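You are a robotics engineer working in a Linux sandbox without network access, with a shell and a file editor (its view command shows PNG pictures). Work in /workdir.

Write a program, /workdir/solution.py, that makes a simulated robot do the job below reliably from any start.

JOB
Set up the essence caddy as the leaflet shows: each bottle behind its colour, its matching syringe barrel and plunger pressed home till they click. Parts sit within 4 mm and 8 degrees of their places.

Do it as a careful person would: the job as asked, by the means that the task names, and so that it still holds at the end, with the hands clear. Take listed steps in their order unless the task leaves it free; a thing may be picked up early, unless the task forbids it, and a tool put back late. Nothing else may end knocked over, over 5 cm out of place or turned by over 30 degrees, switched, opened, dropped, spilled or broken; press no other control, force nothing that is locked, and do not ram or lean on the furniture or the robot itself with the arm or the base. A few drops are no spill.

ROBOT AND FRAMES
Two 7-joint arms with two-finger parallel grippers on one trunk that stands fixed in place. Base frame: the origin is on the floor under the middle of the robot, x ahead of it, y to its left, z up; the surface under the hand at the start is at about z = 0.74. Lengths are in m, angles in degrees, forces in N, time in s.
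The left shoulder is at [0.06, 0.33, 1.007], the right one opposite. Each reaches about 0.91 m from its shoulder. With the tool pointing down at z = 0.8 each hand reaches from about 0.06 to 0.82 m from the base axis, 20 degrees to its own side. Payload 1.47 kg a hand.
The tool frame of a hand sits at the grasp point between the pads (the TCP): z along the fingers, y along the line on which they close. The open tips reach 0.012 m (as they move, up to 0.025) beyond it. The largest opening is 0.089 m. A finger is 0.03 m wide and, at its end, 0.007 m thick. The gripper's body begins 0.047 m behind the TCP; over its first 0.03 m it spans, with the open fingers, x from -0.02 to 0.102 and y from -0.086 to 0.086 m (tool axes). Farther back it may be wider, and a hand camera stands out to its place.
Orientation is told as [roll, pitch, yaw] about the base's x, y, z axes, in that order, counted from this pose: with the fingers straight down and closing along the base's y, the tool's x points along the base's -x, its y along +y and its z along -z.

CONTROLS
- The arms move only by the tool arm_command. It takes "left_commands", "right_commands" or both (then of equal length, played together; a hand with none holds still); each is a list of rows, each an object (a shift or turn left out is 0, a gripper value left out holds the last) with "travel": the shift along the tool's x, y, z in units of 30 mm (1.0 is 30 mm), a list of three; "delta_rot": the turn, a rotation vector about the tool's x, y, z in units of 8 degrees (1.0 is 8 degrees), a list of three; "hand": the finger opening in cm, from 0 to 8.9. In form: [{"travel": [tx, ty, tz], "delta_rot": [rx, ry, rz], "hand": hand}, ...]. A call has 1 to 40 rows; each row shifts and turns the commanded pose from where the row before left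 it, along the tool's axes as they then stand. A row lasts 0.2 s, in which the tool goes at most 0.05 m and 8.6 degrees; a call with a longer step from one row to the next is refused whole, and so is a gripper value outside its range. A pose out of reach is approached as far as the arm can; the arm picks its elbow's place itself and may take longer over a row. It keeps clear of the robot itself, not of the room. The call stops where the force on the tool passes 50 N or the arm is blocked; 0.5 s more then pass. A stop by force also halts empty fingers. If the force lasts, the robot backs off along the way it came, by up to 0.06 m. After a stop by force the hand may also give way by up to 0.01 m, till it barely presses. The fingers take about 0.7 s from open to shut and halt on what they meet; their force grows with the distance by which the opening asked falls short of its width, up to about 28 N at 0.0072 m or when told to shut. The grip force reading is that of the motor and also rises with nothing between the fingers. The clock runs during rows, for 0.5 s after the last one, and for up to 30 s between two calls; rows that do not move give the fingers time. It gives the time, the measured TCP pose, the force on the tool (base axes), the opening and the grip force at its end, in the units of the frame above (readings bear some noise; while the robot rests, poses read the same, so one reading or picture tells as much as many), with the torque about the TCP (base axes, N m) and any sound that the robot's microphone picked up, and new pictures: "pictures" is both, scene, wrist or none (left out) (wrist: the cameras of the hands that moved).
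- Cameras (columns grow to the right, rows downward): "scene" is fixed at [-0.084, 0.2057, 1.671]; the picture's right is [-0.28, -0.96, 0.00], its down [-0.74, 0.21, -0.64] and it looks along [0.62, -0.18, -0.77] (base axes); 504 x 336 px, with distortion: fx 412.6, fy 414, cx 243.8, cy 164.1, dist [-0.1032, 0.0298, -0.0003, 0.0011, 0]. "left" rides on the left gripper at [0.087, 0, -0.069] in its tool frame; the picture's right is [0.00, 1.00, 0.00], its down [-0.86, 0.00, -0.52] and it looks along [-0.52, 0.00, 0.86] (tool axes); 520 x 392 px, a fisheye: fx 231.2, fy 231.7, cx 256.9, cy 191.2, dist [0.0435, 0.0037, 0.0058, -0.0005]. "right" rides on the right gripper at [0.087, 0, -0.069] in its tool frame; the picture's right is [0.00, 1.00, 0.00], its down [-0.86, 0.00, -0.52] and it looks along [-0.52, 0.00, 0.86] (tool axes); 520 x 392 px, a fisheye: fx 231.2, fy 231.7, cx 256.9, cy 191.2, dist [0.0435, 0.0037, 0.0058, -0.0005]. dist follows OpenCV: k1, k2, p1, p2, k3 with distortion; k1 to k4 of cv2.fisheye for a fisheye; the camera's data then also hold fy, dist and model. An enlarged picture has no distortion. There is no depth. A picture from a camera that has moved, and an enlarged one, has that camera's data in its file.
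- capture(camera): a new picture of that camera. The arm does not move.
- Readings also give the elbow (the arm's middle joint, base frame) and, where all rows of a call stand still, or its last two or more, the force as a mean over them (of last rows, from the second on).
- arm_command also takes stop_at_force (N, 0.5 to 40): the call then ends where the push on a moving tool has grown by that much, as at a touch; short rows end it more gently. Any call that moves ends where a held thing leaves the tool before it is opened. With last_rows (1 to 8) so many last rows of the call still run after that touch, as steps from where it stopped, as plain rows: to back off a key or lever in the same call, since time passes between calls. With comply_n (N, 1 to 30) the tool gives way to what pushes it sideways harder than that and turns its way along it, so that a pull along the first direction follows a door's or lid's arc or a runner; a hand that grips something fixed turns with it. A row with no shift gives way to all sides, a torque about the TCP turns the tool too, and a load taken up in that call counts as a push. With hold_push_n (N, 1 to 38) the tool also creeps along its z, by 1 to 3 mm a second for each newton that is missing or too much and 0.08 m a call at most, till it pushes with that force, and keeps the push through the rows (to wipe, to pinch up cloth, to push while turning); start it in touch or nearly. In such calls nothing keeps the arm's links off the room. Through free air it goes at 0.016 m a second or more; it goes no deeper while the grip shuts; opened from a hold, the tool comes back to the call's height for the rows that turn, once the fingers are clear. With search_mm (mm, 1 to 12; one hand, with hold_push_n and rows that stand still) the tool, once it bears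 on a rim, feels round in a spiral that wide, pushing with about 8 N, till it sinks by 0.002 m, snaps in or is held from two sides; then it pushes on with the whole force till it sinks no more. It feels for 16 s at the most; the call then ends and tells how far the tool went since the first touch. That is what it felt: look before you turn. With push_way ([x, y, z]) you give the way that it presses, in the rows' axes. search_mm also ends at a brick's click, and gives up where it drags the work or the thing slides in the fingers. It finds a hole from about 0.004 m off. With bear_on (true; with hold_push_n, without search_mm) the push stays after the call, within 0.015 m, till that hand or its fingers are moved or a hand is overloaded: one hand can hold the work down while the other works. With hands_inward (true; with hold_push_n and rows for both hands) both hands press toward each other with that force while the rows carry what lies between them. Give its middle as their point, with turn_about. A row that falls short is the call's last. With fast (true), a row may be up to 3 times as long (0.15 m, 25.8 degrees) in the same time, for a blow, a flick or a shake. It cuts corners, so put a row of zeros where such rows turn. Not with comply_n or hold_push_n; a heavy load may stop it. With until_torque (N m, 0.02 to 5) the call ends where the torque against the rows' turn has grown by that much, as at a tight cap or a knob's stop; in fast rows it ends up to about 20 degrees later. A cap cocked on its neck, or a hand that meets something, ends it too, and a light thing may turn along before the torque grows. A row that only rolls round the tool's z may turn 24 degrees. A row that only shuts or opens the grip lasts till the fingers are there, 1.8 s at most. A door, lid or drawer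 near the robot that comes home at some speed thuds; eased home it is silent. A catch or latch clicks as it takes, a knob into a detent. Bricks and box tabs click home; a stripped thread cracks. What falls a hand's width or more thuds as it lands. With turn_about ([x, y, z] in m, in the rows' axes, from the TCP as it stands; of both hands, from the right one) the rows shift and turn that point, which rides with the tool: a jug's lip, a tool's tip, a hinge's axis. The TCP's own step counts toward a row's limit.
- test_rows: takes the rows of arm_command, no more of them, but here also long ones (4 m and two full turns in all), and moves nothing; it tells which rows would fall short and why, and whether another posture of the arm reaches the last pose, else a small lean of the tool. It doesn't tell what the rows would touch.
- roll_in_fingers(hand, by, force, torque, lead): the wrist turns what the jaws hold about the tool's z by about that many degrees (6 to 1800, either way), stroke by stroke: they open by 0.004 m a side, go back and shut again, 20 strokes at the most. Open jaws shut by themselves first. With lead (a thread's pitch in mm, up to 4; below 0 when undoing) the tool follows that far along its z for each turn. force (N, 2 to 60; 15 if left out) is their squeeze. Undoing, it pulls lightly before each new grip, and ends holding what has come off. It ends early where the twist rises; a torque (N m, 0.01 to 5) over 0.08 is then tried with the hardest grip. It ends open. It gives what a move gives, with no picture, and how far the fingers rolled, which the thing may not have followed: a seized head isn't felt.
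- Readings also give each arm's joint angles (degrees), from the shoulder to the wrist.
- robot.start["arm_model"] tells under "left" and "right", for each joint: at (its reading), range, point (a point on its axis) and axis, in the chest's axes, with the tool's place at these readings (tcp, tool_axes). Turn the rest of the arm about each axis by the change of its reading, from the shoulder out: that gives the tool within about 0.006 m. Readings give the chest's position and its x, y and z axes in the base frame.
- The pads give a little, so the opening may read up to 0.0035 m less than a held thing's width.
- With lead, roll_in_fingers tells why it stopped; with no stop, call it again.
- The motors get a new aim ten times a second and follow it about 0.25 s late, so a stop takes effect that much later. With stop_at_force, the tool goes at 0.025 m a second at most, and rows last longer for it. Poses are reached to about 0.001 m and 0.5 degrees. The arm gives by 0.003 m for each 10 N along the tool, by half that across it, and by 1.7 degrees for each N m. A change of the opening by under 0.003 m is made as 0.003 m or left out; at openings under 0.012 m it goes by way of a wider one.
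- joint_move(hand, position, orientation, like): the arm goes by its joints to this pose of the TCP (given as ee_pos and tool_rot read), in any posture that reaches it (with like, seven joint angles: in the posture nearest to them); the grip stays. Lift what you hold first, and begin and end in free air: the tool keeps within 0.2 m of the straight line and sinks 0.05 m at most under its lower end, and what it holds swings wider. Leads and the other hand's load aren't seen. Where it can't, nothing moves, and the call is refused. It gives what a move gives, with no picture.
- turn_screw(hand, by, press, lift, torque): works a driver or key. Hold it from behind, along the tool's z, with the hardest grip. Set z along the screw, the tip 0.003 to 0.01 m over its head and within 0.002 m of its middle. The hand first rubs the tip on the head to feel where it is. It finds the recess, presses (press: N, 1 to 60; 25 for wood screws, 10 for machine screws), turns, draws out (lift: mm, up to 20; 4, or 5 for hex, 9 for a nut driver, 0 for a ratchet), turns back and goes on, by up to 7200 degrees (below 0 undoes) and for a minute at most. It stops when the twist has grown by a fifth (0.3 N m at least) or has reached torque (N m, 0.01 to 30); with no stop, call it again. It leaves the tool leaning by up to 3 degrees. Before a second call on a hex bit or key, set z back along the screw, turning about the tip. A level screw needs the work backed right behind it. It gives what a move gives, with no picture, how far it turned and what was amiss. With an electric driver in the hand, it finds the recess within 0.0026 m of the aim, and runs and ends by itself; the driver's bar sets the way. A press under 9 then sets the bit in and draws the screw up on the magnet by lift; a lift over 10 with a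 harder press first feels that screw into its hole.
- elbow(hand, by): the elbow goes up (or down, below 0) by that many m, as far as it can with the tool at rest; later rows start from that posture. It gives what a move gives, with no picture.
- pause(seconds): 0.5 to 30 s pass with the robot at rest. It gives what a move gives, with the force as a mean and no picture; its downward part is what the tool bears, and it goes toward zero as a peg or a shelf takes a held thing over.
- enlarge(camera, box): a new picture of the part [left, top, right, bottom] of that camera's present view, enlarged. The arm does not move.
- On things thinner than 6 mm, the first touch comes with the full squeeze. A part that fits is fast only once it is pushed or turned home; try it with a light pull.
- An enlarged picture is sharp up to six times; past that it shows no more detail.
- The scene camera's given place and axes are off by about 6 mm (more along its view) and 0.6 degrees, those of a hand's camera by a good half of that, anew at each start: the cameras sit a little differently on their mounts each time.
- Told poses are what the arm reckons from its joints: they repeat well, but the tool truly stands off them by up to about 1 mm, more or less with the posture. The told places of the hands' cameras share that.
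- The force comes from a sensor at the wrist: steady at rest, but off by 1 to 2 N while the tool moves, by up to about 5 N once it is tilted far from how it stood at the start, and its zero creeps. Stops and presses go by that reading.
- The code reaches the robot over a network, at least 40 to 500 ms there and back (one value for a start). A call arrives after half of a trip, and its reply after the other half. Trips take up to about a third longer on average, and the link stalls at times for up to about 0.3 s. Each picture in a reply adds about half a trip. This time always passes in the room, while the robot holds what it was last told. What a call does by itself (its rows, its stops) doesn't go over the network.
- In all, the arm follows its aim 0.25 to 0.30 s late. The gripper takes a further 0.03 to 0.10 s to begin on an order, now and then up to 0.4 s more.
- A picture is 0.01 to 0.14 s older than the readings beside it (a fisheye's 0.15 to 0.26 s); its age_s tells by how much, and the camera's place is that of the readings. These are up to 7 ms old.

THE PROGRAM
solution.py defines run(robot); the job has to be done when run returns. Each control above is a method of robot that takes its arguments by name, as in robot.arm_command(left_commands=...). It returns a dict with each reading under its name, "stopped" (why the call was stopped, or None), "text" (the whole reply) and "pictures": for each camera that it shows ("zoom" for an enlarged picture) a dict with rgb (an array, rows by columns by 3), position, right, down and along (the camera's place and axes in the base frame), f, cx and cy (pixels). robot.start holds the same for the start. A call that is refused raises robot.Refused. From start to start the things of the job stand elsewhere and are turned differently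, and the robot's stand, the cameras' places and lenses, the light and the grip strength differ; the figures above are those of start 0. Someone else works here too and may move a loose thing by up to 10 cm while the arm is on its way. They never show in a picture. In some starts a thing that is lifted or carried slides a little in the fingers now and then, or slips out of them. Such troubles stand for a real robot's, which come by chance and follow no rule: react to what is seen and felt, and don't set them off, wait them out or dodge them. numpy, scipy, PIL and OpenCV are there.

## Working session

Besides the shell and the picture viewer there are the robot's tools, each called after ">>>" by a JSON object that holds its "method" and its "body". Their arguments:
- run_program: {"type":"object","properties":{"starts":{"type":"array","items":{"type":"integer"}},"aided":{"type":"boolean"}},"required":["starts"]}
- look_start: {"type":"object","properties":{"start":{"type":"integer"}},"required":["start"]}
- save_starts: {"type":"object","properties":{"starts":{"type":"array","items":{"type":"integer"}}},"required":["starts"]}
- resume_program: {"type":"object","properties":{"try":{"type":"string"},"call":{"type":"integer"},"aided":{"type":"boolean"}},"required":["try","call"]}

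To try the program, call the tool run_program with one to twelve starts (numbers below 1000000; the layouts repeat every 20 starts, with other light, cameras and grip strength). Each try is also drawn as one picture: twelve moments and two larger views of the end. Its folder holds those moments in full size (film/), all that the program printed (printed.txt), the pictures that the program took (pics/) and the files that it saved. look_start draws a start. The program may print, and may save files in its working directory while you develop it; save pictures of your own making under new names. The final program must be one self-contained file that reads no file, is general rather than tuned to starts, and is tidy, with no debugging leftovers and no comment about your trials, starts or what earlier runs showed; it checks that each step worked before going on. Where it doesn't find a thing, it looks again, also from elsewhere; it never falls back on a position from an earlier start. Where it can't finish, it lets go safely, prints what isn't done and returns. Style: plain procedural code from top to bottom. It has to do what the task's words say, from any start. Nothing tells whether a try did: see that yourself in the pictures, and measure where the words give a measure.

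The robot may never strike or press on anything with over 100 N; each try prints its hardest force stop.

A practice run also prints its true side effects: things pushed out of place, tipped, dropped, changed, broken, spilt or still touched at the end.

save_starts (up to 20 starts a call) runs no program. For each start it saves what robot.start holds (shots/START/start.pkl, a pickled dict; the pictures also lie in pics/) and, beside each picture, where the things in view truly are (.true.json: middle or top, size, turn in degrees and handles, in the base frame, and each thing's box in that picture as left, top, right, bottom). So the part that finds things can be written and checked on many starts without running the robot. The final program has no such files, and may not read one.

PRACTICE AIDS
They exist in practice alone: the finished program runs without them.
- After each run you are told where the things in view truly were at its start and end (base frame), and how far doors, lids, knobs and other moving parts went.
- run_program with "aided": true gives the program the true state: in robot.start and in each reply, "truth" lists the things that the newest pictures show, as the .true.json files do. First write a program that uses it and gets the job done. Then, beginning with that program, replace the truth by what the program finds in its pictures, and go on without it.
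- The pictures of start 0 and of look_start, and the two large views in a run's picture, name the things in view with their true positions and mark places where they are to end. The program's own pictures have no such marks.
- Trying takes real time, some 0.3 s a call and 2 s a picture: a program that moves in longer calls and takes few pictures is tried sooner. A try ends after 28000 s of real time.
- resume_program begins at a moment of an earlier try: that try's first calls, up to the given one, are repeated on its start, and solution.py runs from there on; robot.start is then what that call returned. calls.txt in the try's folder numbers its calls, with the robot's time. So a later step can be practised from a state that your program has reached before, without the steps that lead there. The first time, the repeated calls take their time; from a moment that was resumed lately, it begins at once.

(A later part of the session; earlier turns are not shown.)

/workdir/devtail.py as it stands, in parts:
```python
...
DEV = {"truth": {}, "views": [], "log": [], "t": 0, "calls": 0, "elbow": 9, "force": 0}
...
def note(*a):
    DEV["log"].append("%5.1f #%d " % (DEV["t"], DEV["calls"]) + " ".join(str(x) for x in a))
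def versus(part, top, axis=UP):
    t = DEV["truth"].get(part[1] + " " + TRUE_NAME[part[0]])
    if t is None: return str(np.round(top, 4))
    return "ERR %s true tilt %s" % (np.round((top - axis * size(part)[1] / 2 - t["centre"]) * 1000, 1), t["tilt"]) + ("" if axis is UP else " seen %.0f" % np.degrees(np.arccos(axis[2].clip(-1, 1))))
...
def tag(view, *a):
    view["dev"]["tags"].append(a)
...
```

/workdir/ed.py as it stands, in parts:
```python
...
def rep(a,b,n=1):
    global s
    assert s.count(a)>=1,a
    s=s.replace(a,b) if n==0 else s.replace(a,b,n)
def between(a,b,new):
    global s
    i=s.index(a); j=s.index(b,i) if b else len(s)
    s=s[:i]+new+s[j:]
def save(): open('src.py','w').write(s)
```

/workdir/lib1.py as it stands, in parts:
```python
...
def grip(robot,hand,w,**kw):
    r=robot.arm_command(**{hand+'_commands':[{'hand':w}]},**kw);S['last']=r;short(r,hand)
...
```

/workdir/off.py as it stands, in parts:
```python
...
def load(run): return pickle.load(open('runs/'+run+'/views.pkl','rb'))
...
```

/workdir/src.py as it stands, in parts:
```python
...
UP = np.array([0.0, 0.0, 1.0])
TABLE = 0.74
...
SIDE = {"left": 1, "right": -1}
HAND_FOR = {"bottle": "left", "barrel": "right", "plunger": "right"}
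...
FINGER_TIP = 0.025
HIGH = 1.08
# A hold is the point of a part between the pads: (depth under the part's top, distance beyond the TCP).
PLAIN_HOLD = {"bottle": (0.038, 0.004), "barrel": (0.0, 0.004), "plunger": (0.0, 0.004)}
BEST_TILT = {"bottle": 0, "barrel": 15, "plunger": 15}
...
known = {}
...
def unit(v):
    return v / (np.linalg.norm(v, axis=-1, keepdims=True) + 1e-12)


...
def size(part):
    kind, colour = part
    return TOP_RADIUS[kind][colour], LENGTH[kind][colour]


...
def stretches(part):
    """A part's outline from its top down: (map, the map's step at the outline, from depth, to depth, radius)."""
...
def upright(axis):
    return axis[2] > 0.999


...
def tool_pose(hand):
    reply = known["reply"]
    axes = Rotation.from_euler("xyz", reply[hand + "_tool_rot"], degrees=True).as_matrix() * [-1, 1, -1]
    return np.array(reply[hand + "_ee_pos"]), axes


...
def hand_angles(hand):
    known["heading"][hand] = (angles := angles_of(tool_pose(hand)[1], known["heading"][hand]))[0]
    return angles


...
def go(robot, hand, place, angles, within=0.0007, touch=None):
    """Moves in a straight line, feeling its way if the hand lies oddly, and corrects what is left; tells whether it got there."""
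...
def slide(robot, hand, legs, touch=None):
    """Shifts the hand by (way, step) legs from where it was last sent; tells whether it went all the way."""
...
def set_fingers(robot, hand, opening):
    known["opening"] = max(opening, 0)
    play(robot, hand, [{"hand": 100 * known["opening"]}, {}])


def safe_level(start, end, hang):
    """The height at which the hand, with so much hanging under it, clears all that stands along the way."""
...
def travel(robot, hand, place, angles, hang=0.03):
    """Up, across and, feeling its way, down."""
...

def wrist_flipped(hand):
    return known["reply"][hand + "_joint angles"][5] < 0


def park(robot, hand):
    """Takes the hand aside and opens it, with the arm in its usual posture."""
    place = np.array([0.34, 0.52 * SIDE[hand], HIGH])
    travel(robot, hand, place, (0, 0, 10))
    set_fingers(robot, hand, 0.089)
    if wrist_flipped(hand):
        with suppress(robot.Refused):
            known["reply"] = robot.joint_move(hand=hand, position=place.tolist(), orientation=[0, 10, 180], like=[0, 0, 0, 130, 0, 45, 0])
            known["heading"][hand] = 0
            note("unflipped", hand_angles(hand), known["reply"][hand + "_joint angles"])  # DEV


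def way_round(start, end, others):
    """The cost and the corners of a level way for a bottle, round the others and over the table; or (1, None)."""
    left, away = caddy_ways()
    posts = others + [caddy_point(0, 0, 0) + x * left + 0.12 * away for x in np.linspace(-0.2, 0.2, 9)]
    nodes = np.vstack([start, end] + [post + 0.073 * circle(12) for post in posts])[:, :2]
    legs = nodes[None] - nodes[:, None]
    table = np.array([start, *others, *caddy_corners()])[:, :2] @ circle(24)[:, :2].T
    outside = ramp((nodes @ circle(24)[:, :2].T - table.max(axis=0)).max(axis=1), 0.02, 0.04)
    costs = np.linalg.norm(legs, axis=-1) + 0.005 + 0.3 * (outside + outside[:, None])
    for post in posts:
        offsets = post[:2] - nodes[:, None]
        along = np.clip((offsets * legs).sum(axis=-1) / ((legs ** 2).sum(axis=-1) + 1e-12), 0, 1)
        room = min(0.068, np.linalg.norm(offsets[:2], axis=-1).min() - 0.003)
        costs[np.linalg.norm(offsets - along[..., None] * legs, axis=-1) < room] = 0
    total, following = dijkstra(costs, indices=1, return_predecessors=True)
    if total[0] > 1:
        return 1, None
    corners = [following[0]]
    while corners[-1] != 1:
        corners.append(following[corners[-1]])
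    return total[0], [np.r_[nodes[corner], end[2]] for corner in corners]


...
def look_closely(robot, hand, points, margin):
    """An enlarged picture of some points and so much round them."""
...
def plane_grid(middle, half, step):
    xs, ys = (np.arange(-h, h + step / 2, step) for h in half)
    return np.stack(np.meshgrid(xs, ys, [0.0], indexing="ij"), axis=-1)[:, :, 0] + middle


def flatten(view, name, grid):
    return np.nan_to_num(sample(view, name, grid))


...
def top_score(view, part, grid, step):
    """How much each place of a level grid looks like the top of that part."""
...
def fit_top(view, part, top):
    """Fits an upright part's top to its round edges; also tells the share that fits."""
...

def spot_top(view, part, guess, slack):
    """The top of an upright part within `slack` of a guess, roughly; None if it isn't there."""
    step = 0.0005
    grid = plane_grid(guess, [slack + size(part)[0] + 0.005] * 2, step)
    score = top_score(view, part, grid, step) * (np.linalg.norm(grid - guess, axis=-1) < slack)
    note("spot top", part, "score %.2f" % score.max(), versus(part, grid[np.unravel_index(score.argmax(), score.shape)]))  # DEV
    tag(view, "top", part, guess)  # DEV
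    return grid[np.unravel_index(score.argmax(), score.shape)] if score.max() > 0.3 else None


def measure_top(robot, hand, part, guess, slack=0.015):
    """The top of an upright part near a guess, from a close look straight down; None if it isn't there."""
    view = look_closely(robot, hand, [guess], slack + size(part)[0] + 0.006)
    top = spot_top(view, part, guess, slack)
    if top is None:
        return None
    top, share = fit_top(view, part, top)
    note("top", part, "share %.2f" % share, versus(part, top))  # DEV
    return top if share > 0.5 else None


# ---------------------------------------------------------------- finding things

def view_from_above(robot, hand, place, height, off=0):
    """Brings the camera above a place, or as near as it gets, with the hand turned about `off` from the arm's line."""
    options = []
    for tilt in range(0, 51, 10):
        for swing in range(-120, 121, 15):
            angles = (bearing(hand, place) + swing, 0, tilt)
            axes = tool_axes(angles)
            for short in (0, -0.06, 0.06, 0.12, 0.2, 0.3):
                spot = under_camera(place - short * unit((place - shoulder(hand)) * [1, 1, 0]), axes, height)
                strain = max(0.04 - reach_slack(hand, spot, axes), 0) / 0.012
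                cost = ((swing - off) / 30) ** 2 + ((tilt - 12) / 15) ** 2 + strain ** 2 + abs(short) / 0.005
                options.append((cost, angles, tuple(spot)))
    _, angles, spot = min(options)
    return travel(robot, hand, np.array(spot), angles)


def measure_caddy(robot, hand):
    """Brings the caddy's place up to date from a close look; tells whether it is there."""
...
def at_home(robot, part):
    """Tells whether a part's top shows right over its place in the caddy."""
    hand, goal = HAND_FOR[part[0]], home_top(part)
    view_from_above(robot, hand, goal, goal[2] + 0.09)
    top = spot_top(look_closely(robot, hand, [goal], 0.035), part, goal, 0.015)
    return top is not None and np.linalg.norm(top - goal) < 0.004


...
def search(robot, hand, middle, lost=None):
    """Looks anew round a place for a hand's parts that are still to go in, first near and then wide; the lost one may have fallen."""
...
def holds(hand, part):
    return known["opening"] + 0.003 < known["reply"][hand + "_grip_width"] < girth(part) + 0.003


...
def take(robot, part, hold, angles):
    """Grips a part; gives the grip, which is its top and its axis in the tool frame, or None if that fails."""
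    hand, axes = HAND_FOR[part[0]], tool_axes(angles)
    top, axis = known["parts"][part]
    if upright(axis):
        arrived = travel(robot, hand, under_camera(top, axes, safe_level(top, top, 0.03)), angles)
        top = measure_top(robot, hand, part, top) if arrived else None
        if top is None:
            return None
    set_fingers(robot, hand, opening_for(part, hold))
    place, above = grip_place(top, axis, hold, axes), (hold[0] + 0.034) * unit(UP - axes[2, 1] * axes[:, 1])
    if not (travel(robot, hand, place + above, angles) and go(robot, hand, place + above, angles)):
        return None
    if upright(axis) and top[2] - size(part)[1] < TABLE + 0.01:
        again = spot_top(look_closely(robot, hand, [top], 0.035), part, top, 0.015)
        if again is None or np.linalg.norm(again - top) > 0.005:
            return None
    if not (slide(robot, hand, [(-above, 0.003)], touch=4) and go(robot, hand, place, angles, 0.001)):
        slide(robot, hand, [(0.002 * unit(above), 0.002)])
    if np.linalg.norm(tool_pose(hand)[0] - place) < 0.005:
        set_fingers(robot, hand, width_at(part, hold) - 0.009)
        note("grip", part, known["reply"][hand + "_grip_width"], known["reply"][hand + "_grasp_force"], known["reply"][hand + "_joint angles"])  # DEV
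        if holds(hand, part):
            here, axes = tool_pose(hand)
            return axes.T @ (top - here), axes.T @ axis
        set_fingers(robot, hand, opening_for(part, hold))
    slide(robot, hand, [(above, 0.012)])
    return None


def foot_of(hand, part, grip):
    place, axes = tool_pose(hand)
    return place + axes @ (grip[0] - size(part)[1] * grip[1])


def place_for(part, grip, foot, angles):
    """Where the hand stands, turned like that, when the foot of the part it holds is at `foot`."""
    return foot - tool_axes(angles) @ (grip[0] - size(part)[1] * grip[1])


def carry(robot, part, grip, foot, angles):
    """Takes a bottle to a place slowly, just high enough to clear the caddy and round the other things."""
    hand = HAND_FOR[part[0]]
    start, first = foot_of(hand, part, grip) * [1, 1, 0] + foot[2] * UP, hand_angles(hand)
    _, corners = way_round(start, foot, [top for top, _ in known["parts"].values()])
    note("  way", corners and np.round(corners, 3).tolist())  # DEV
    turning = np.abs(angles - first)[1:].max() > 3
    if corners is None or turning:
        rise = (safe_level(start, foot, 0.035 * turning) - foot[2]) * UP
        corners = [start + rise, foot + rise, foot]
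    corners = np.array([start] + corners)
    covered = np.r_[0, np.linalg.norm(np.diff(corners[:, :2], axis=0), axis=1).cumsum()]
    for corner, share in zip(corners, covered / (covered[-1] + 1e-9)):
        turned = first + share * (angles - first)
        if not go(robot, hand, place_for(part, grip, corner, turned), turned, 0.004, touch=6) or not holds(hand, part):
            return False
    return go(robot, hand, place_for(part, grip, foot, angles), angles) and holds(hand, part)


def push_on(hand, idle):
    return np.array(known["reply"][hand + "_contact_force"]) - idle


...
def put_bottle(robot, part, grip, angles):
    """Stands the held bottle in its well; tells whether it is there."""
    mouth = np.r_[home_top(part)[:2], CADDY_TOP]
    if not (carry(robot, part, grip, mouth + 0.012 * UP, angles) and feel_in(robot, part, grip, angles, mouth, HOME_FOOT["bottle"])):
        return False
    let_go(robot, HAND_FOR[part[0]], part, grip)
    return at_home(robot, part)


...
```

```bash
cd /workdir; cp src.py src_v3b.py; cat > e1.py <<'E'
exec(open('ed.py').read())
between('def spot_top(view', '# ---------------------------------------------------------------- finding things', '''def spot_top(view, part, guess, slack):
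    """The likeliest top of an upright part within `slack` of a guess, roughly, and its score."""
    step = 0.0005
    grid = plane_grid(guess, [slack + size(part)[0] + 0.005] * 2, step)
    score = top_score(view, part, grid, step) * (np.linalg.norm(grid - guess, axis=-1) < slack)
    note("spot top", part, "score %.2f" % score.max(), versus(part, grid[np.unravel_index(score.argmax(), score.shape)]))  # DEV
    tag(view, "top", part, guess)  # DEV
    return grid[np.unravel_index(score.argmax(), score.shape)], score.max()


def shows_at(robot, hand, part, place):
    """Tells whether the top of an upright part shows at that place."""
    top, score = spot_top(look_closely(robot, hand, [place], 0.035), part, place, 0.015)
    return score > 0.25 and np.linalg.norm(top - place) < 0.0045


def measure_top(robot, hand, part, guess, slack=0.015):
    """The top of an upright part near a guess, from a close look straight down; None if it isn't there."""
    view = look_closely(robot, hand, [guess], slack + size(part)[0] + 0.006)
    top, score = spot_top(view, part, guess, slack)
    top, share = fit_top(view, part, top)
    note("top", part, "share %.2f" % share, versus(part, top))  # DEV
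    return top if score + share > 1.2 else None


def measure_slide(robot, hand, part, grip):
    """How far the held bottle has slid down in the fingers, by the edges of its band; 0 if they don't show that."""
    place, axes = tool_pose(hand)
    top, axis = place + axes @ grip[0], axes @ grip[1]
    view = look_closely(robot, hand, [top, top - size(part)[1] * axis], 0.025)
    colour, _, first, last, radius = stretches(part)[1]
    across = unit(np.cross(view["at"] - top, axis))
    front = np.array([top + radius * (np.cos(a) * np.cross(axis, across) + np.sin(a) * across) for a in (-0.4, 0, 0.4)])
    slides = np.arange(-0.01, 0.035, 0.0005)

    def tint(depth):
        return flatten(view, colour, front[:, None] - (depth + slides)[:, None] * axis).mean(axis=0)

    score = np.mean([tint(first + d) - tint(first - d) + tint(last - d) - tint(last + d) for d in (0.001, 0.002, 0.004)], axis=0) / 2
    slid = slides[score.argmax()]
    note("  slid %.4f score %.2f" % (slid, score.max()), versus(part, top - slid * axis, axis))  # DEV
    return slid if score.max() > 0.6 and slid > 0.004 else 0


''')
rep('''    top = spot_top(look_closely(robot, hand, [goal], 0.035), part, goal, 0.015)
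    return top is not None and np.linalg.norm(top - goal) < 0.004
''','''    return shows_at(robot, hand, part, goal)
''')
rep('''    if upright(axis) and top[2] - size(part)[1] < TABLE + 0.01:
        again = spot_top(look_closely(robot, hand, [top], 0.035), part, top, 0.015)
        if again is None or np.linalg.norm(again - top) > 0.005:
            return None
''','''    if upright(axis) and top[2] - size(part)[1] < TABLE + 0.01 and not shows_at(robot, hand, part, top):
        return None
''')
rep("return axes.T @ (top - here), axes.T @ axis","return np.array([top - here, axis]) @ axes")
between('def carry(robot','def push_on(','''def carry(robot, part, grip, foot, angles):
    """Takes a bottle to a place slowly, low and round the other things, and keeps the grip up to date if it slides."""
    hand = HAND_FOR[part[0]]
    start, first = foot_of(hand, part, grip), hand_angles(hand)
    _, corners = way_round(start, foot, [top for top, _ in known["parts"].values()])
    note("  way", corners and np.round(corners, 3).tolist())  # DEV
    level, turning = max(start[2], foot[2]), np.abs(angles - first)[1:].max() > 3
    if corners is None or turning:
        level, corners = safe_level(start, foot, 0.035 * turning), [foot[:2]]
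    stops = [start[:2]]
    for corner in corners:
        stops += list(np.linspace(stops[-1], corner, int(np.linalg.norm(corner - stops[-1]) / 0.08) + 2)[1:])
    for stop, turned in zip(stops, np.linspace(first, angles, len(stops))):
        if not (go(robot, hand, place_for(part, grip, np.r_[stop, level], turned), turned, 0.004, touch=6) and holds(hand, part)):
            return False
        if slid := measure_slide(robot, hand, part, grip):
            grip[0] -= slid * grip[1]
            slide(robot, hand, [(slid * UP, 0.005)])
    return go(robot, hand, place_for(part, grip, foot, angles), angles, touch=6) and holds(hand, part)


''')
rep("    return total[0], [np.r_[nodes[corner], end[2]] for corner in corners]","    return total[0], nodes[corners]")
rep("corners and np.round(corners, 3).tolist()","corners is not None and np.round(corners, 3).tolist()")
rep("carry(robot, part, grip, mouth + 0.012 * UP, angles)","carry(robot, part, grip, mouth + 0.025 * UP, angles)")
save()
E
cat ed.py; python3 e1.py && diff src_v3b.py src.py | head -5; cat build.sh; cat sl.sh; cat drops.py
```

```text
s=open('src.py').read()
def rep(a,b,n=1):
    global s
    assert s.count(a)>=1,a
    s=s.replace(a,b) if n==0 else s.replace(a,b,n)
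def between(a,b,new):
    global s
    i=s.index(a); j=s.index(b,i) if b else len(s)
    s=s[:i]+new+s[j:]
def save(): open('src.py','w').write(s)
265c265
<     return total[0], [np.r_[nodes[corner], end[2]] for corner in corners]
---
>     return total[0], nodes[corners]
712c712
#!/bin/bash
# build.sh dev|final
cd /workdir
if [ "$1" = final ]; then grep -v '# DEV$' src.py > solution.py; else cat src.py devtail.py > solution.py; fi
python3 -c "import ast;ast.parse(open('solution.py').read())" && wc -l solution.py
#!/bin/bash
# sl.sh prefix : the notable lines of a batch
for d in runs/$1_*; do echo "== $d $(tail -1 $d/printed.txt | cut -c1-80)"; grep -E "TROUBLE|FAILED|MOVED|Traceback|Error|clicked False|score 0\.[0-4]|share 0\.[0-5]|END|true tilt ([3-9]|[1-9][0-9])" $d/log.txt | cut -c1-${2:-230} | head -${3:-12}; done
def dropping(real):
    def put(robot, part, grip, b):
        hand = HAND_FOR[part[0]]
        if "rng" not in DEV:
            rng = DEV["rng"] = np.random.default_rng(int(robot.start["pictures"]["scene"]["rgb"].sum()))
            DEV["drops"] = [(k, COLOURS[i]) for k, n in zip(HAND_FOR, DROPS) for i in rng.permutation(3)[:n]]
        if part not in DEV["drops"]: return real(robot, part, grip, b)
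        DEV["drops"].remove(part)
        a, top, goal, f, was = hand_angles(hand), tool_pose(hand)[0], home_top(part), DEV["rng"].uniform(0.05, 1), known["opening"]
        if part[0] == "bottle":
            slide(robot, hand, [(0.1 * UP, 0.02)])
            go(robot, hand, tool_pose(hand)[0] + f * 0.7 * (goal - top) * [1, 1, 0], a + [0, 0, 25], 0.01)
        else:
            level = max(goal[2] + 0.06, 0.87 + size(part)[1])
            slide(robot, hand, [(0.045 * UP, 0.008)])
            travel(robot, hand, np.r_[(top + f * (goal - top))[:2], level], a + f * (b - a), size(part)[1] + 0.005)
        set_fingers(robot, hand, girth(part) + 0.02); set_fingers(robot, hand, was)
        known["reply"] = robot.pause(seconds=2); robot.capture(camera="scene")
        t = DEV["truth"].get(part[1] + " " + TRUE_NAME[part[0]])
        if t: note("DROPPED", part, t["centre"], t["tilt"], t["foot_top_z"])
        return False
    return put
put_bottle, put_barrel, put_plunger = map(dropping, (put_bottle, put_barrel, put_plunger))
DROPS = (1, 2, 2)
```

```bash
cd /workdir; ./build.sh dev
```

```text
1223 solution.py
```

>>> {"method": "run_program", "body": {"starts": [72,73,53,70], "aided": true}}

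```text
start 72: the program ran to its end; ended at 637 s after 384 calls; force stops 0; side effects: none; picture: runs/027_start72/film.png
truly, at the start (base frame, m): marble essence caddy middle [0.574, 0.045, 0.755], turned -98.0 degrees; red essence bottle middle [0.491, 0.219, 0.784], turned 82.0 degrees; blue essence bottle middle [0.594, 0.215, 0.784], turned -117.0 degrees; orange essence bottle middle [0.573, 0.335, 0.784], turned -169.0 degrees; red syringe barrel middle [0.505, -0.16, 0.782], turned -101.0 degrees; red syringe plunger middle [0.556, -0.17, 0.785], turned -101.0 degrees; blue syringe barrel middle [0.496, -0.205, 0.79], turned -101.0 degrees; blue syringe plunger middle [0.565, -0.125, 0.793], turned -101.0 degrees; orange syringe barrel middle [0.514, -0.115, 0.796], turned -101.0 degrees; orange syringe plunger middle [0.547, -0.215, 0.799], turned -101.0 degrees; syringe block middle [0.53, -0.165, 0.76], turned -101.0 degrees; essence caddy leaflet middle [0.751, 0.015, 0.873], turned -89.0 degrees
truly, at the end (base frame, m): marble essence caddy middle [0.574, 0.045, 0.755], turned -98.0 degrees; red essence bottle middle [0.595, 0.115, 0.792], turned 32.0 degrees; blue essence bottle middle [0.585, 0.044, 0.792], turned -162.0 degrees; orange essence bottle middle [0.575, -0.029, 0.792], turned 123.0 degrees; red syringe barrel middle [0.595, 0.114, 0.862], turned -69.0 degrees; red syringe plunger middle [0.595, 0.114, 0.878], turned -81.0 degrees; blue syringe barrel middle [0.585, 0.044, 0.87], turned -68.0 degrees; blue syringe plunger middle [0.585, 0.044, 0.886], turned -102.0 degrees; orange syringe barrel middle [0.575, -0.029, 0.876], turned -43.0 degrees; orange syringe plunger middle [0.575, -0.029, 0.892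], turned -101.0 degrees; scrap tray middle [0.495, 0.53, 0.752], turned -90.0 degrees; white spray pump middle [0.605, 0.58, 0.802], turned -90.0 degrees; pump block middle [0.605, 0.58, 0.786], turned -90.0 degrees; perfume flacon middle [0.59, 0.72, 0.787], turned -90.0 degrees
truly, parts that move: light switch rocker turns from -7 (shut) to 7 (open) degrees: 7 at the start, 7 to 7 on the way, 7 at the end
The caddy is set up.

start 73: the program ran to its end; ended at 829 s after 493 calls; force stops 0; side effects: none; picture: runs/027_start73/film.png
truly, at the start (base frame, m): marble essence caddy middle [0.651, 0.023, 0.755], turned -137.0 degrees; red essence bottle middle [0.744, 0.158, 0.784], turned -103.0 degrees; blue essence bottle middle [0.796, 0.103, 0.784], turned -132.0 degrees; orange essence bottle middle [0.892, 0.231, 0.784], turned -73.0 degrees; red syringe barrel middle [0.477, -0.127, 0.782], turned -161.0 degrees; red syringe plunger middle [0.495, -0.176, 0.785], turned -161.0 degrees; blue syringe barrel middle [0.434, -0.142, 0.79], turned -161.0 degrees; blue syringe plunger middle [0.538, -0.161, 0.793], turned -161.0 degrees; orange syringe barrel middle [0.521, -0.112, 0.796], turned -161.0 degrees; orange syringe plunger middle [0.451, -0.191, 0.799], turned -161.0 degrees; syringe block middle [0.486, -0.151, 0.76], turned -161.0 degrees; essence caddy leaflet middle [0.798, -0.128, 0.873], turned -132.0 degrees
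truly, at the end (base frame, m): marble essence caddy middle [0.651, 0.023, 0.755], turned -137.0 degrees; red essence bottle middle [0.712, 0.064, 0.792], turned -83.0 degrees; blue essence bottle middle [0.658, 0.015, 0.792], turned -132.0 degrees; orange essence bottle middle [0.606, -0.035, 0.792], turned -53.0 degrees; red syringe barrel middle [0.712, 0.064, 0.862], turned -89.0 degrees; red syringe plunger middle [0.712, 0.064, 0.879], turned -151.0 degrees; blue syringe barrel middle [0.658, 0.015, 0.87], turned -142.0 degrees; blue syringe plunger middle [0.658, 0.015, 0.886], turned -163.0 degrees; orange syringe barrel middle [0.606, -0.035, 0.876], turned 172.0 degrees; orange syringe plunger middle [0.606, -0.035, 0.892], turned -157.0 degrees
truly, parts that move: light switch rocker turns from -7 (shut) to 7 (open) degrees: 7 at the start, 7 to 7 on the way, 7 at the end
Not done: red plunger

start 53: the program ran to its end; ended at 766 s after 448 calls; force stops 0; side effects: none; picture: runs/027_start53/film.png
truly, at the start (base frame, m): marble essence caddy middle [0.651, 0.023, 0.755], turned -137.0 degrees; red essence bottle middle [0.744, 0.158, 0.784], turned -103.0 degrees; blue essence bottle middle [0.796, 0.103, 0.784], turned -132.0 degrees; orange essence bottle middle [0.892, 0.231, 0.784], turned -73.0 degrees; red syringe barrel middle [0.477, -0.127, 0.782], turned -161.0 degrees; red syringe plunger middle [0.495, -0.176, 0.785], turned -161.0 degrees; blue syringe barrel middle [0.434, -0.142, 0.79], turned -161.0 degrees; blue syringe plunger middle [0.538, -0.161, 0.793], turned -161.0 degrees; orange syringe barrel middle [0.521, -0.112, 0.796], turned -161.0 degrees; orange syringe plunger middle [0.451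, -0.191, 0.799], turned -161.0 degrees; syringe block middle [0.486, -0.151, 0.76], turned -161.0 degrees
truly, at the end (base frame, m): marble essence caddy middle [0.651, 0.023, 0.755], turned -137.0 degrees; red essence bottle middle [0.712, 0.064, 0.792], turned -82.0 degrees; blue essence bottle middle [0.66, 0.016, 0.792], turned -132.0 degrees; orange essence bottle middle [0.607, -0.035, 0.792], turned -57.0 degrees; red syringe barrel middle [0.712, 0.064, 0.862], turned -78.0 degrees; red syringe plunger middle [0.712, 0.064, 0.879], turned -150.0 degrees; blue syringe barrel middle [0.659, 0.016, 0.87], turned 119.0 degrees; blue syringe plunger middle [0.659, 0.016, 0.886], turned -161.0 degrees; orange syringe barrel middle [0.607, -0.035, 0.876], turned 173.0 degrees; orange syringe plunger middle [0.607, -0.035, 0.892], turned -151.0 degrees
truly, parts that move: light switch rocker turns from -7 (shut) to 7 (open) degrees: 7 at the start, 7 to 7 on the way, 7 at the end
Not done: red plunger

start 70: the program ran to its end; ended at 602 s after 352 calls; force stops 0; side effects: none; picture: runs/027_start70/film.png
truly, at the start (base frame, m): marble essence caddy middle [0.338, 0.104, 0.755], turned -112.0 degrees; red essence bottle middle [0.262, 0.283, 0.784], turned -94.0 degrees; blue essence bottle middle [0.338, 0.294, 0.784], turned 64.0 degrees; orange essence bottle middle [0.43, 0.412, 0.784], turned -66.0 degrees; red syringe barrel middle [0.253, -0.125, 0.782], turned -87.0 degrees; red syringe plunger middle [0.305, -0.122, 0.785], turned -87.0 degrees; blue syringe barrel middle [0.255, -0.171, 0.79], turned -87.0 degrees; blue syringe plunger middle [0.302, -0.076, 0.793], turned -87.0 degrees; orange syringe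 barrel middle [0.251, -0.079, 0.796], turned -87.0 degrees; orange syringe plunger middle [0.307, -0.168, 0.799], turned -87.0 degrees; essence caddy leaflet middle [0.563, 0.107, 0.873], turned -90.0 degrees; syringe block middle [0.279, -0.124, 0.76], turned -87.0 degrees; white spray pump middle [0.405, 0.63, 0.802], turned -90.0 degrees; pump block middle [0.405, 0.63, 0.786], turned -90.0 degrees; scrap tray middle [0.295, 0.58, 0.752], turned -90.0 degrees
truly, at the end (base frame, m): marble essence caddy middle [0.338, 0.104, 0.755], turned -112.0 degrees; red essence bottle middle [0.375, 0.167, 0.792], turned 66.0 degrees; blue essence bottle middle [0.348, 0.099, 0.792], turned -66.0 degrees; orange essence bottle middle [0.322, 0.033, 0.792], turned -137.0 degrees; red syringe barrel middle [0.375, 0.167, 0.862], turned 16.0 degrees; red syringe plunger middle [0.375, 0.167, 0.878], turned 4.0 degrees; blue syringe barrel middle [0.348, 0.099, 0.87], turned 60.0 degrees; blue syringe plunger middle [0.348, 0.099, 0.886], turned -101.0 degrees; orange syringe barrel middle [0.322, 0.033, 0.876], turned -171.0 degrees; orange syringe plunger middle [0.322, 0.033, 0.892], turned 3.0 degrees; white spray pump middle [0.405, 0.63, 0.802], turned -90.0 degrees; pump block middle [0.405, 0.63, 0.786], turned -90.0 degrees; scrap tray middle [0.295, 0.58, 0.752], turned -90.0 degrees; perfume flacon middle [0.39, 0.77, 0.787], turned -90.0 degrees; perfume flacon leaflet middle [0.56, 0.77, 0.873], turned -90.0 degrees
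The caddy is set up.
```

```bash
cd /workdir; grep -n "plan ('plunger', 'red')" runs/027_start73/log.txt | head -3; n=$(grep -n "plan ('plunger', 'red')" runs/027_start73/log.txt | head -1 | cut -d: -f1); sed -n "$n,$((n+48))p" runs/027_start73/log.txt | cut -c1-190; grep -h slid runs/027_*/log.txt | awk '{print $4,$6}' | sort | uniq -c | sort -k2 -n | head -40 | paste - - - -
```

```text
226:675.6 #389 plan ('plunger', 'red') cost 3.3 [0.    0.004] [20.  0. 30.] [30.  0. 30.]
675.6 #389 plan ('plunger', 'red') cost 3.3 [0.    0.004] [20.  0. 30.] [30.  0. 30.]
683.4 #392 spot top ('plunger', 'red') score 1.00 ERR [-1.4 -1.2 -0. ] true tilt 0
683.4 #392 top ('plunger', 'red') share 1.00 ERR [-0.6 -0.9 -0. ] true tilt 0
692.3 #398 spot top ('plunger', 'red') score 1.00 ERR [-0.1 -0.9 -0. ] true tilt 0
697.9 #400 grip ('plunger', 'red') 0.0177 23.2 [174.9, -6.9, -167.9, 145.5, -75.5, -5.3, 63.3]
707.0 #405 spot top ('barrel', 'red') score 1.00 ERR [ 1.  -2.9 -0. ] true tilt 0
707.0 #405 top ('barrel', 'red') share 1.00 ERR [ 0.5 -2.2 -0. ] true tilt 0
711.8 #409   trial (0, 0, 0) held ('plunger', 'red') ERR [ 0.4 -1.3 -0.4] true tilt 0 seen 0 [172.9, -65.0, -97.5, 65.7, -78.8, 67.2, 30.3]
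721.9 #411   set down 0.8536 [1.9, 0.7, 0.7]
731.8 #418 GO FAILED right [0.714 0.063 0.962] [30.  0. 25.] off [-1.5 -2.2 12.8] [30.  0. 27.] [175.1, -71.9, -90.8, 61.8, -85.8, 74.2, 28.7]
731.8 #418 FAILED ('plunger', 'red') holds False 0.0 foot [0.7101 0.0596 0.8932] from [ 0.4944 -0.1769  0.746 ]
739.0 #424 caddy 1 share 0.90 ERR [ 0.6 -0.6] 0.4 [ 1.7 -2.5 -2.4  0.2  3.7 -5.8]
742.7 #427 spot top ('plunger', 'red') score 0.98 ERR [-0.5 -0.1 -1. ] true tilt 0
748.4 #431 GO FAILED right [0.713 0.065 0.997] [30.  0. 25.] off [-16.4 -10.6   2.2] [30.  0. 23.] [175.6, -67.5, -92.1, 60.4, -79.8, 78.4, 27.4]
751.7 #434 caddy 1 share 0.92 ERR [ 0.7 -0.3] 0.4 [ 1.7 -2.5 -2.4  0.2  3.7 -5.8]
755.4 #437 spot top ('plunger', 'red') score 0.97 ERR [ 0.  -0.8 -1. ] true tilt 0
760.5 #441 GO FAILED right [0.713 0.065 0.997] [30.  0. 25.] off [-15.  -10.4   2. ] [30.  0. 24.] [175.6, -69.2, -89.4, 60.3, -82.8, 79.6, 27.5]
763.8 #444 caddy 1 share 0.90 ERR [ 0.3 -0.2] 0.4 [ 1.7 -2.5 -2.4  0.2  3.7 -5.8]
766.0 #446 spot top ('plunger', 'red') score 0.99 ERR [ 0.2 -1.2 -1. ] true tilt 0
771.9 #450 GO FAILED right [0.712 0.065 0.997] [30.  0. 25.] off [-14.6 -11.4   2.9] [30.  0. 23.] [175.6, -68.7, -90.0, 60.1, -82.0, 79.5, 27.4]
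775.2 #453 caddy 1 share 0.90 ERR [ 0.8 -0.4] 0.4 [ 1.7 -2.5 -2.4  0.2  3.7 -5.8]
778.8 #456 spot top ('plunger', 'red') score 0.99 ERR [-0.3  0.1 -1. ] true tilt 0
784.3 #460 GO FAILED right [0.713 0.065 0.997] [30.  0. 25.] off [-14.6 -10.2   3.5] [30.  0. 24.] [175.9, -68.4, -90.6, 59.8, -81.3, 79.1, 27.1]
787.6 #463 caddy 1 share 0.91 ERR [ 0.6 -0.3] 0.4 [ 1.7 -2.5 -2.4  0.2  3.7 -5.8]
791.1 #466 spot top ('plunger', 'red') score 1.00 ERR [-1.  -0.9 -1. ] true tilt 0
796.5 #470 GO FAILED right [0.713 0.065 0.997] [30.  0. 25.] off [-15.  -10.2   3. ] [30.  0. 24.] [175.5, -67.6, -92.0, 60.5, -80.1, 78.0, 27.4]
799.8 #473 caddy 1 share 0.91 ERR [ 0.5 -0.3] 0.4 [ 1.7 -2.5 -2.4  0.2  3.7 -5.8]
803.4 #476 spot top ('plunger', 'red') score 0.98 ERR [-0.1 -0.8 -1. ] true tilt 0
808.8 #480 GO FAILED right [0.712 0.065 0.997] [30.  0. 25.] off [-16.1 -10.3   2.7] [30.  0. 23.] [176.0, -67.9, -91.5, 59.8, -80.3, 78.9, 26.9]
812.1 #483 caddy 1 share 0.90 ERR [ 0.6 -0.7] 0.4 [ 1.7 -2.5 -2.4  0.2  3.7 -5.8]
814.3 #485 spot top ('plunger', 'red') score 0.97 ERR [-0.1 -1.2 -1. ] true tilt 0
819.6 #489 GO FAILED right [0.712 0.064 0.997] [30.  0. 25.] off [-16.8  -9.4   2.9] [31.  0. 23.] [175.9, -67.3, -92.3, 60.1, -79.5, 78.4, 26.8]
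828.6 #493 END calls 493 pictures 103 lowest elbow 1.0601 real 698
      1 -0.0100 0.00	      1 -0.0080 0.19	      1 -0.0030 0.37	      1 -0.0020 0.49
      1 -0.0020 0.52	      1 -0.0020 0.53	      1 -0.0020 0.54	      1 -0.0015 0.61
      1 -0.0010 0.60	      1 -0.0010 0.65	      1 -0.0010 0.90	      1 -0.0010 0.93
      1 -0.0005 0.55	      1 -0.0005 0.58	      1 -0.0005 0.71	      1 -0.0005 0.72
      1 -0.0005 0.74	      1 -0.0005 0.89	      1 -0.0005 0.92	      2 -0.0005 0.62
      3 -0.0005 0.95	      1 0.0000 0.46	      1 0.0000 1.00	      2 0.0000 0.98
      1 0.0005 0.89	      1 0.0005 0.91	      1 0.0005 0.93	      2 0.0005 0.96
      3 0.0005 0.94	      1 0.0010 0.24	      1 0.0010 0.25	      1 0.0010 0.96
      4 0.0010 1.00	      5 0.0010 0.99	      1 0.0015 1.00	      3 0.0015 0.99
      1 0.0025 0.72	      1 0.0025 0.73	      1 0.0025 0.76	      1 0.0030 0.17
```

```bash
cd /workdir; python3 - <<'E'
import glob,re,numpy as np,pickle
st=pickle.load(open('shots/0/start.pkl','rb'))
for h in ('left','right'): print(h,[j['range'] for j in st['arm_model'][h]['joints']] if 'joints' in st['arm_model'][h] else st['arm_model'][h])
for f in sorted(glob.glob('runs/02[067]_*/log.txt')):
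    out=[]
    for l in open(f):
        m=re.search(r"(grip|held) \('(\w+)', '(\w+)'\).*\[([^\]]*)\]\s*$",l)
        if m:
            q=np.array(m[4].split(','),float)
            if m[1]=='held': out.append('%s%.0f/%.0f'%(m[2][1] ,q[0],q[1]))
        if 'unflipped' in l: out.append('U')
    print(f[5:16],' '.join(out))
E
for s in 0 1 2 3 4 5 6 7 8 9 10 11 12 13; do python3 -c "
import pickle;s=pickle.load(open('shots/$s/start.pkl','rb'));print($s,s['left_joint angles'],s['right_joint angles'])"; done
```

```text
left {'at': [-30.48, 7.39, -7.61, 98.07, 1.04, 74.63, 141.68], 'range': [[-175.0, 175.0], [-116.0, 118.0], [-175.0, 175.0], [-3.0, 181.0], [-175.0, 175.0], [-95.0, 178.0], [-175.0, 175.0]], 'point': [[0.06, 0.33, 0.0], [0.06, 0.33, 0.0], [0.0925, 0.3491, 0.2906], [0.1334, 0.3813, 0.2839], [0.4095, 0.5976, 0.2677], [0.4095, 0.5976, 0.2677], [0.4692, 0.6447, 0.1707]], 'axis': [[0.0, 0.0, -1.0], [-0.5073, 0.8618, 0.0], [-0.1108, -0.0652, -0.9917], [-0.616, 0.7875, 0.017], [-0.7566, -0.5976, 0.2654], [-0.6199, 0.7847, -0.0004], [0.0, 0.0005, 1.0]], 'slides': [False, False, False, False, False, False, False], 'tcp': [0.4692, 0.6446, 0.0209], 'tool_axes': [[-1.0, 0.0002, 0.0], [0.0002, 1.0, -0.0005], [0.0, -0.0005, -1.0]]}
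right {'at': [93.5, -32.36, -61.26, 117.6, -28.43, 80.61, -138.45], 'range': [[-175.0, 175.0], [-116.0, 118.0], [-175.0, 175.0], [-3.0, 181.0], [-175.0, 175.0], [-95.0, 178.0], [-175.0, 175.0]], 'point': [[0.06, -0.33, 0.0], [0.06, -0.33, 0.0], [0.0696, -0.4865, 0.2475], [0.1142, -0.4625, 0.261], [0.3999, -0.2586, 0.2723], [0.3999, -0.2586, 0.2723], [0.4568, -0.2082, 0.1753]], 'axis': [[0.0, 0.0, 1.0], [-0.9981, -0.0611, 0.0], [0.0327, -0.5343, 0.8447], [-0.5251, 0.7099, 0.4694], [0.7385, 0.6542, -0.1633], [-0.6632, 0.7485, -0.0003], [0.0001, -0.0003, -1.0]], 'slides': [False, False, False, False, False, False, False], 'tcp': [0.4568, -0.2083, 0.0255], 'tool_axes': [[-1.0, 0.0001, -0.0001], [0.0001, 1.0, -0.0003], [0.0001, -0.0003, -1.0]]}
020_start50 
020_start51 
020_start52 
020_start53 
020_start54 
020_start55 
020_start56 
020_start57 
020_start58 
020_start59 
026_start70 o37/-2 o25/-6 o26/-14 a65/-17 a62/3 a65/17 l83/-20 l90/-8 l90/13
026_start71 o-11/20 o-5/12 o-10/5 a29/-8 a30/6 a31/16 l30/-12 l34/-1 l36/11
026_start72 o3/36 o-5/32 o12/42 a22/11 a25/24 l17/8 l21/22
026_start73 o2/40 o13/51 a36/34 a34/44 l22/33 l24/43
026_start74 o15/-1 o28/-15 o13/9 a1/2 a16/23 a23/30 l-1/-5 l5/12 l14/26
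026_start75 o-4/-12 o9/-6 o35/-20 a22/-2 a28/12 a35/27 l14/-12 l17/9 l26/26
026_start76 o13/-10 o42/-21 o24/-2 a72/-14 a72/2 a70/18 l72/-15 l77/-2 l76/12
026_start77 o12/18 o18/8 o7/2 a70/-11 a69/6 a68/18 l55/-12 l57/-1 l56/10
026_start78 o10/40 o18/47 o22/48 a17/37 a19/38 a24/43 l14/27 l18/37 l25/41
026_start79 o-11/19 o-30/7 o-1/24 a33/-21 a32/-6 a31/5 l23/-27 l29/-14 l27/-2
026_start80 o18/26 o27/38 o22/49 a86/11 a73/33 a62/43 l93/4 l74/31 l65/44
026_start87 o18/28 o-12/12 o-10/5 a5/-30 a5/-14 a4/-3 l6/-27 l12/-19 l9/-9
027_start53 o-4/42 o9/51 o28/33 a77/26 a60/42 a55/50 l73/26 l66/38 l173/-67
027_start70 o28/-4 o20/-9 o44/-18 a37/-18 a40/0 a43/18 l58/-18 l63/-8 l62/11
027_start72 o3/36 o-6/32 o7/39 a22/11 a25/24 a29/36 l15/7 l20/22 l27/35
027_start73 o3/39 o14/50 o47/33 a76/25 a63/44 a56/51 l74/27 l66/38 l173/-65
0 [-30.5, 7.4, -7.6, 98.1, 1.0, 74.6, 141.7] [93.5, -32.4, -61.3, 117.6, -28.4, 80.6, -138.5]
1 [28.6, -2.5, 3.1, 111.9, 0.2, 70.5, -148.3] [77.1, -41.1, -53.3, 120.6, -31.8, 87.5, -146.6]
2 [60.9, -22.5, -22.1, 118.0, -8.3, 83.0, -138.6] [80.4, -30.7, -49.6, 127.1, -23.7, 75.2, -138.6]
3 [97.7, -44.6, -64.7, 117.4, -39.6, 86.5, -135.9] [65.8, -11.5, -36.4, 121.8, -7.3, 67.7, -147.3]
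4 [39.7, -9.8, -12.9, 123.9, -2.4, 65.8, -151.9] [78.7, -34.7, -43.8, 116.9, -23.2, 89.7, -139.4]
5 [40.2, -9.4, -12.4, 120.4, -2.2, 68.7, -151.3] [79.1, -35.5, -47.4, 126.3, -25.7, 80.4, -137.9]
6 [39.2, -13.7, -14.0, 124.7, -3.5, 68.6, -153.1] [77.2, -31.0, -64.2, 124.3, -29.1, 72.8, -154.0]
7 [24.6, 6.5, 13.9, 103.5, -1.7, 70.1, -141.0] [-58.2, -35.0, 48.3, 130.6, 26.2, 75.9, 157.5]
8 [79.0, -13.3, -53.1, 119.9, -11.4, 68.6, -149.0] [83.8, -26.1, -49.0, 116.3, -19.7, 82.1, -139.4]
9 [46.2, -8.4, -17.5, 119.8, -2.6, 68.2, -150.1] [65.6, -28.2, -50.9, 121.0, -22.0, 78.5, -157.2]
10 [86.5, -31.9, -64.7, 124.3, -30.2, 73.0, -144.9] [48.6, -17.7, -11.1, 118.3, -3.4, 79.1, -141.4]
11 [61.8, -16.2, -33.1, 119.5, -9.2, 74.5, -147.6] [77.3, -26.5, -45.5, 121.0, -18.9, 78.9, -141.3]
12 [60.9, -22.2, -21.8, 116.3, -8.1, 84.5, -138.7] [77.0, -38.2, -42.5, 119.3, -24.7, 90.8, -139.2]
13 [52.3, -16.4, -24.9, 116.8, -7.0, 78.2, -150.4] [87.9, -42.9, -60.7, 126.7, -37.1, 80.2, -137.4]
```

```bash
cd /workdir; cat > e2.py <<'E'
exec(open('ed.py').read())
between('def wrist_flipped(hand)','def way_round(','''def park(robot, hand):
    """Takes the hand aside, opens it and gives the arm its usual posture, away from the joints' limits."""
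    place = np.array([0.34, 0.52 * SIDE[hand], HIGH])
    travel(robot, hand, place, (0, 0, 10))
    set_fingers(robot, hand, 0.089)
    with suppress(robot.Refused):
        known["reply"] = robot.joint_move(hand=hand, position=place.tolist(), orientation=[0, 10, 180], like=USUAL_POSTURE)
        known["heading"][hand] = 0
        note("parked", hand_angles(hand), known["reply"][hand + "_joint angles"])  # DEV


''')
rep('HIGH = 1.08\n','HIGH = 1.08\nUSUAL_POSTURE = [0, 0, 0, 130, 0, 45, 0]\n')
rep('''    if wrist_flipped(hand):
        park(robot, hand)
    if (lost or''','''    park(robot, hand)
    if (lost or''')
save()
E
python3 e2.py; ./build.sh dev; grep -h unflipped runs/025_*/log.txt | head -4
```

```text
1218 solution.py
1263.0 #742 unflipped [ 0.   0.  10.1] [-14.9, -34.8, 4.0, 132.1, 4.4, 72.8, -12.4]
461.2 #247 unflipped [-0.1344 -0.197   9.9001] [-14.2, -34.7, 3.5, 132.1, 3.9, 72.8, -11.8]
```

>>> {"method": "run_program", "body": {"starts": [93,96,100,90], "aided": true}}

```text
start 93: the program ran to its end; ended at 770 s after 392 calls; force stops 0; side effects: none; picture: runs/028_start93/film.png
truly, at the start (base frame, m): marble essence caddy middle [0.651, 0.023, 0.755], turned -137.0 degrees; red essence bottle middle [0.744, 0.158, 0.784], turned -103.0 degrees; blue essence bottle middle [0.796, 0.103, 0.784], turned -132.0 degrees; orange essence bottle middle [0.892, 0.231, 0.784], turned -73.0 degrees; red syringe barrel middle [0.477, -0.127, 0.782], turned -161.0 degrees; red syringe plunger middle [0.495, -0.176, 0.785], turned -161.0 degrees; blue syringe barrel middle [0.434, -0.142, 0.79], turned -161.0 degrees; blue syringe plunger middle [0.538, -0.161, 0.793], turned -161.0 degrees; orange syringe barrel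 middle [0.521, -0.112, 0.796], turned -161.0 degrees; orange syringe plunger middle [0.451, -0.191, 0.799], turned -161.0 degrees; syringe block middle [0.486, -0.151, 0.76], turned -161.0 degrees; essence caddy leaflet middle [0.798, -0.128, 0.873], turned -132.0 degrees
truly, at the end (base frame, m): marble essence caddy middle [0.651, 0.023, 0.755], turned -137.0 degrees; red essence bottle middle [0.712, 0.065, 0.792], turned -83.0 degrees; blue essence bottle middle [0.658, 0.015, 0.792], turned -131.0 degrees; orange essence bottle middle [0.607, -0.033, 0.792], turned -52.0 degrees; red syringe barrel middle [0.712, 0.065, 0.862], turned -80.0 degrees; red syringe plunger middle [0.712, 0.065, 0.878], turned -152.0 degrees; blue syringe barrel middle [0.658, 0.015, 0.87], turned 120.0 degrees; blue syringe plunger middle [0.658, 0.015, 0.886], turned -164.0 degrees; orange syringe barrel middle [0.607, -0.033, 0.876], turned 170.0 degrees; orange syringe plunger middle [0.607, -0.033, 0.892], turned -148.0 degrees
truly, parts that move: light switch rocker turns from -7 (shut) to 7 (open) degrees: 7 at the start, 7 to 7 on the way, 7 at the end
The caddy is set up.

start 96: the program ran to its end; ended at 667 s after 387 calls; force stops 0; side effects: none; picture: runs/028_start96/film.png
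truly, at the start (base frame, m): marble essence caddy middle [0.33, 0.118, 0.755], turned -94.0 degrees; red essence bottle middle [0.296, 0.356, 0.784], turned -177.0 degrees; blue essence bottle middle [0.371, 0.35, 0.784], turned -163.0 degrees; orange essence bottle middle [0.347, 0.428, 0.784], turned 1.0 degrees; red syringe barrel middle [0.325, -0.123, 0.782], turned -85.0 degrees; red syringe plunger middle [0.377, -0.119, 0.785], turned -85.0 degrees; blue syringe barrel middle [0.329, -0.169, 0.79], turned -85.0 degrees; blue syringe plunger middle [0.373, -0.073, 0.793], turned -85.0 degrees; orange syringe barrel middle [0.322, -0.078, 0.796], turned -85.0 degrees; orange syringe plunger middle [0.381, -0.165, 0.799], turned -85.0 degrees; syringe block middle [0.351, -0.121, 0.76], turned -85.0 degrees; essence caddy leaflet middle [0.554, 0.095, 0.873], turned -89.0 degrees
truly, at the end (base frame, m): marble essence caddy middle [0.33, 0.118, 0.755], turned -94.0 degrees; red essence bottle middle [0.346, 0.189, 0.792], turned -147.0 degrees; blue essence bottle middle [0.341, 0.117, 0.792], turned -173.0 degrees; orange essence bottle middle [0.336, 0.045, 0.792], turned -128.0 degrees; red syringe barrel middle [0.346, 0.188, 0.862], turned -25.0 degrees; red syringe plunger middle [0.346, 0.188, 0.878], turned -17.0 degrees; blue syringe barrel middle [0.341, 0.117, 0.87], turned 4.0 degrees; blue syringe plunger middle [0.341, 0.117, 0.886], turned -95.0 degrees; orange syringe barrel middle [0.336, 0.045, 0.876], turned -174.0 degrees; orange syringe plunger middle [0.336, 0.045, 0.892], turned -28.0 degrees; white spray pump middle [0.405, 0.63, 0.802], turned -90.0 degrees; pump block middle [0.405, 0.63, 0.786], turned -90.0 degrees; scrap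 tray middle [0.295, 0.58, 0.752], turned -90.0 degrees; perfume flacon middle [0.39, 0.77, 0.787], turned -90.0 degrees; perfume flacon leaflet middle [0.561, 0.77, 0.873], turned -90.0 degrees
The caddy is set up.

start 100: the program ran to its end; ended at 646 s after 401 calls; force stops 0; side effects: none; picture: runs/028_start100/film.png
truly, at the start (base frame, m): marble essence caddy middle [0.602, 0.009, 0.755], turned -146.0 degrees; red essence bottle middle [0.675, 0.174, 0.784], turned -143.0 degrees; blue essence bottle middle [0.729, 0.125, 0.784], turned -128.0 degrees; orange essence bottle middle [0.843, 0.151, 0.784], turned 112.0 degrees; red syringe barrel middle [0.392, -0.147, 0.782], turned -103.0 degrees; red syringe plunger middle [0.443, -0.159, 0.785], turned -103.0 degrees; blue syringe barrel middle [0.382, -0.192, 0.79], turned -103.0 degrees; blue syringe plunger middle [0.454, -0.115, 0.793], turned -103.0 degrees; orange syringe barrel middle [0.403, -0.103, 0.796], turned -103.0 degrees; orange syringe plunger middle [0.432, -0.204, 0.799], turned -103.0 degrees; syringe block middle [0.418, -0.153, 0.76], turned -103.0 degrees; essence caddy leaflet middle [0.703, -0.158, 0.873], turned -136.0 degrees
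truly, at the end (base frame, m): marble essence caddy middle [0.602, 0.009, 0.755], turned -146.0 degrees; red essence bottle middle [0.667, 0.04, 0.792], turned -133.0 degrees; blue essence bottle middle [0.608, 0.0, 0.792], turned -108.0 degrees; orange essence bottle middle [0.55, -0.041, 0.792], turned 81.0 degrees; red syringe barrel middle [0.667, 0.04, 0.862], turned -78.0 degrees; red syringe plunger middle [0.667, 0.04, 0.878], turned -94.0 degrees; blue syringe barrel middle [0.608, 0.0, 0.87], turned -64.0 degrees; blue syringe plunger middle [0.608, 0.0, 0.886], turned -112.0 degrees; orange syringe barrel middle [0.55, -0.041, 0.876], turned 173.0 degrees; orange syringe plunger middle [0.55, -0.041, 0.892], turned -92.0 degrees
The caddy is set up.

start 90: the program ran to its end; ended at 733 s after 392 calls; force stops 0; side effects: none; picture: runs/028_start90/film.png
truly, at the start (base frame, m): marble essence caddy middle [0.338, 0.104, 0.755], turned -112.0 degrees; red essence bottle middle [0.262, 0.283, 0.784], turned -94.0 degrees; blue essence bottle middle [0.338, 0.294, 0.784], turned 64.0 degrees; orange essence bottle middle [0.43, 0.412, 0.784], turned -66.0 degrees; red syringe barrel middle [0.253, -0.125, 0.782], turned -87.0 degrees; red syringe plunger middle [0.305, -0.122, 0.785], turned -87.0 degrees; blue syringe barrel middle [0.255, -0.171, 0.79], turned -87.0 degrees; blue syringe plunger middle [0.302, -0.076, 0.793], turned -87.0 degrees; orange syringe barrel middle [0.251, -0.079, 0.796], turned -87.0 degrees; orange syringe plunger middle [0.307, -0.168, 0.799], turned -87.0 degrees; syringe block middle [0.279, -0.124, 0.76], turned -87.0 degrees; essence caddy leaflet middle [0.563, 0.107, 0.873],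 turned -90.0 degrees
truly, at the end (base frame, m): marble essence caddy middle [0.338, 0.104, 0.755], turned -112.0 degrees; red essence bottle middle [0.376, 0.166, 0.792], turned 67.0 degrees; blue essence bottle middle [0.348, 0.1, 0.792], turned -66.0 degrees; orange essence bottle middle [0.321, 0.034, 0.792], turned -137.0 degrees; red syringe barrel middle [0.376, 0.166, 0.862], turned -165.0 degrees; red syringe plunger middle [0.376, 0.166, 0.878], turned -6.0 degrees; blue syringe barrel middle [0.348, 0.1, 0.87], turned 166.0 degrees; blue syringe plunger middle [0.348, 0.1, 0.886], turned -102.0 degrees; orange syringe barrel middle [0.321, 0.034, 0.876], turned -173.0 degrees; orange syringe plunger middle [0.321, 0.034, 0.892], turned 4.0 degrees; white spray pump middle [0.405, 0.63, 0.802], turned -90.0 degrees; pump block middle [0.405, 0.63, 0.786], turned -90.0 degrees; scrap tray middle [0.295, 0.58, 0.752], turned -90.0 degrees; perfume flacon middle [0.39, 0.77, 0.787], turned -90.0 degrees; perfume flacon leaflet middle [0.56, 0.77, 0.873], turned -90.0 degrees
The caddy is set up.
```

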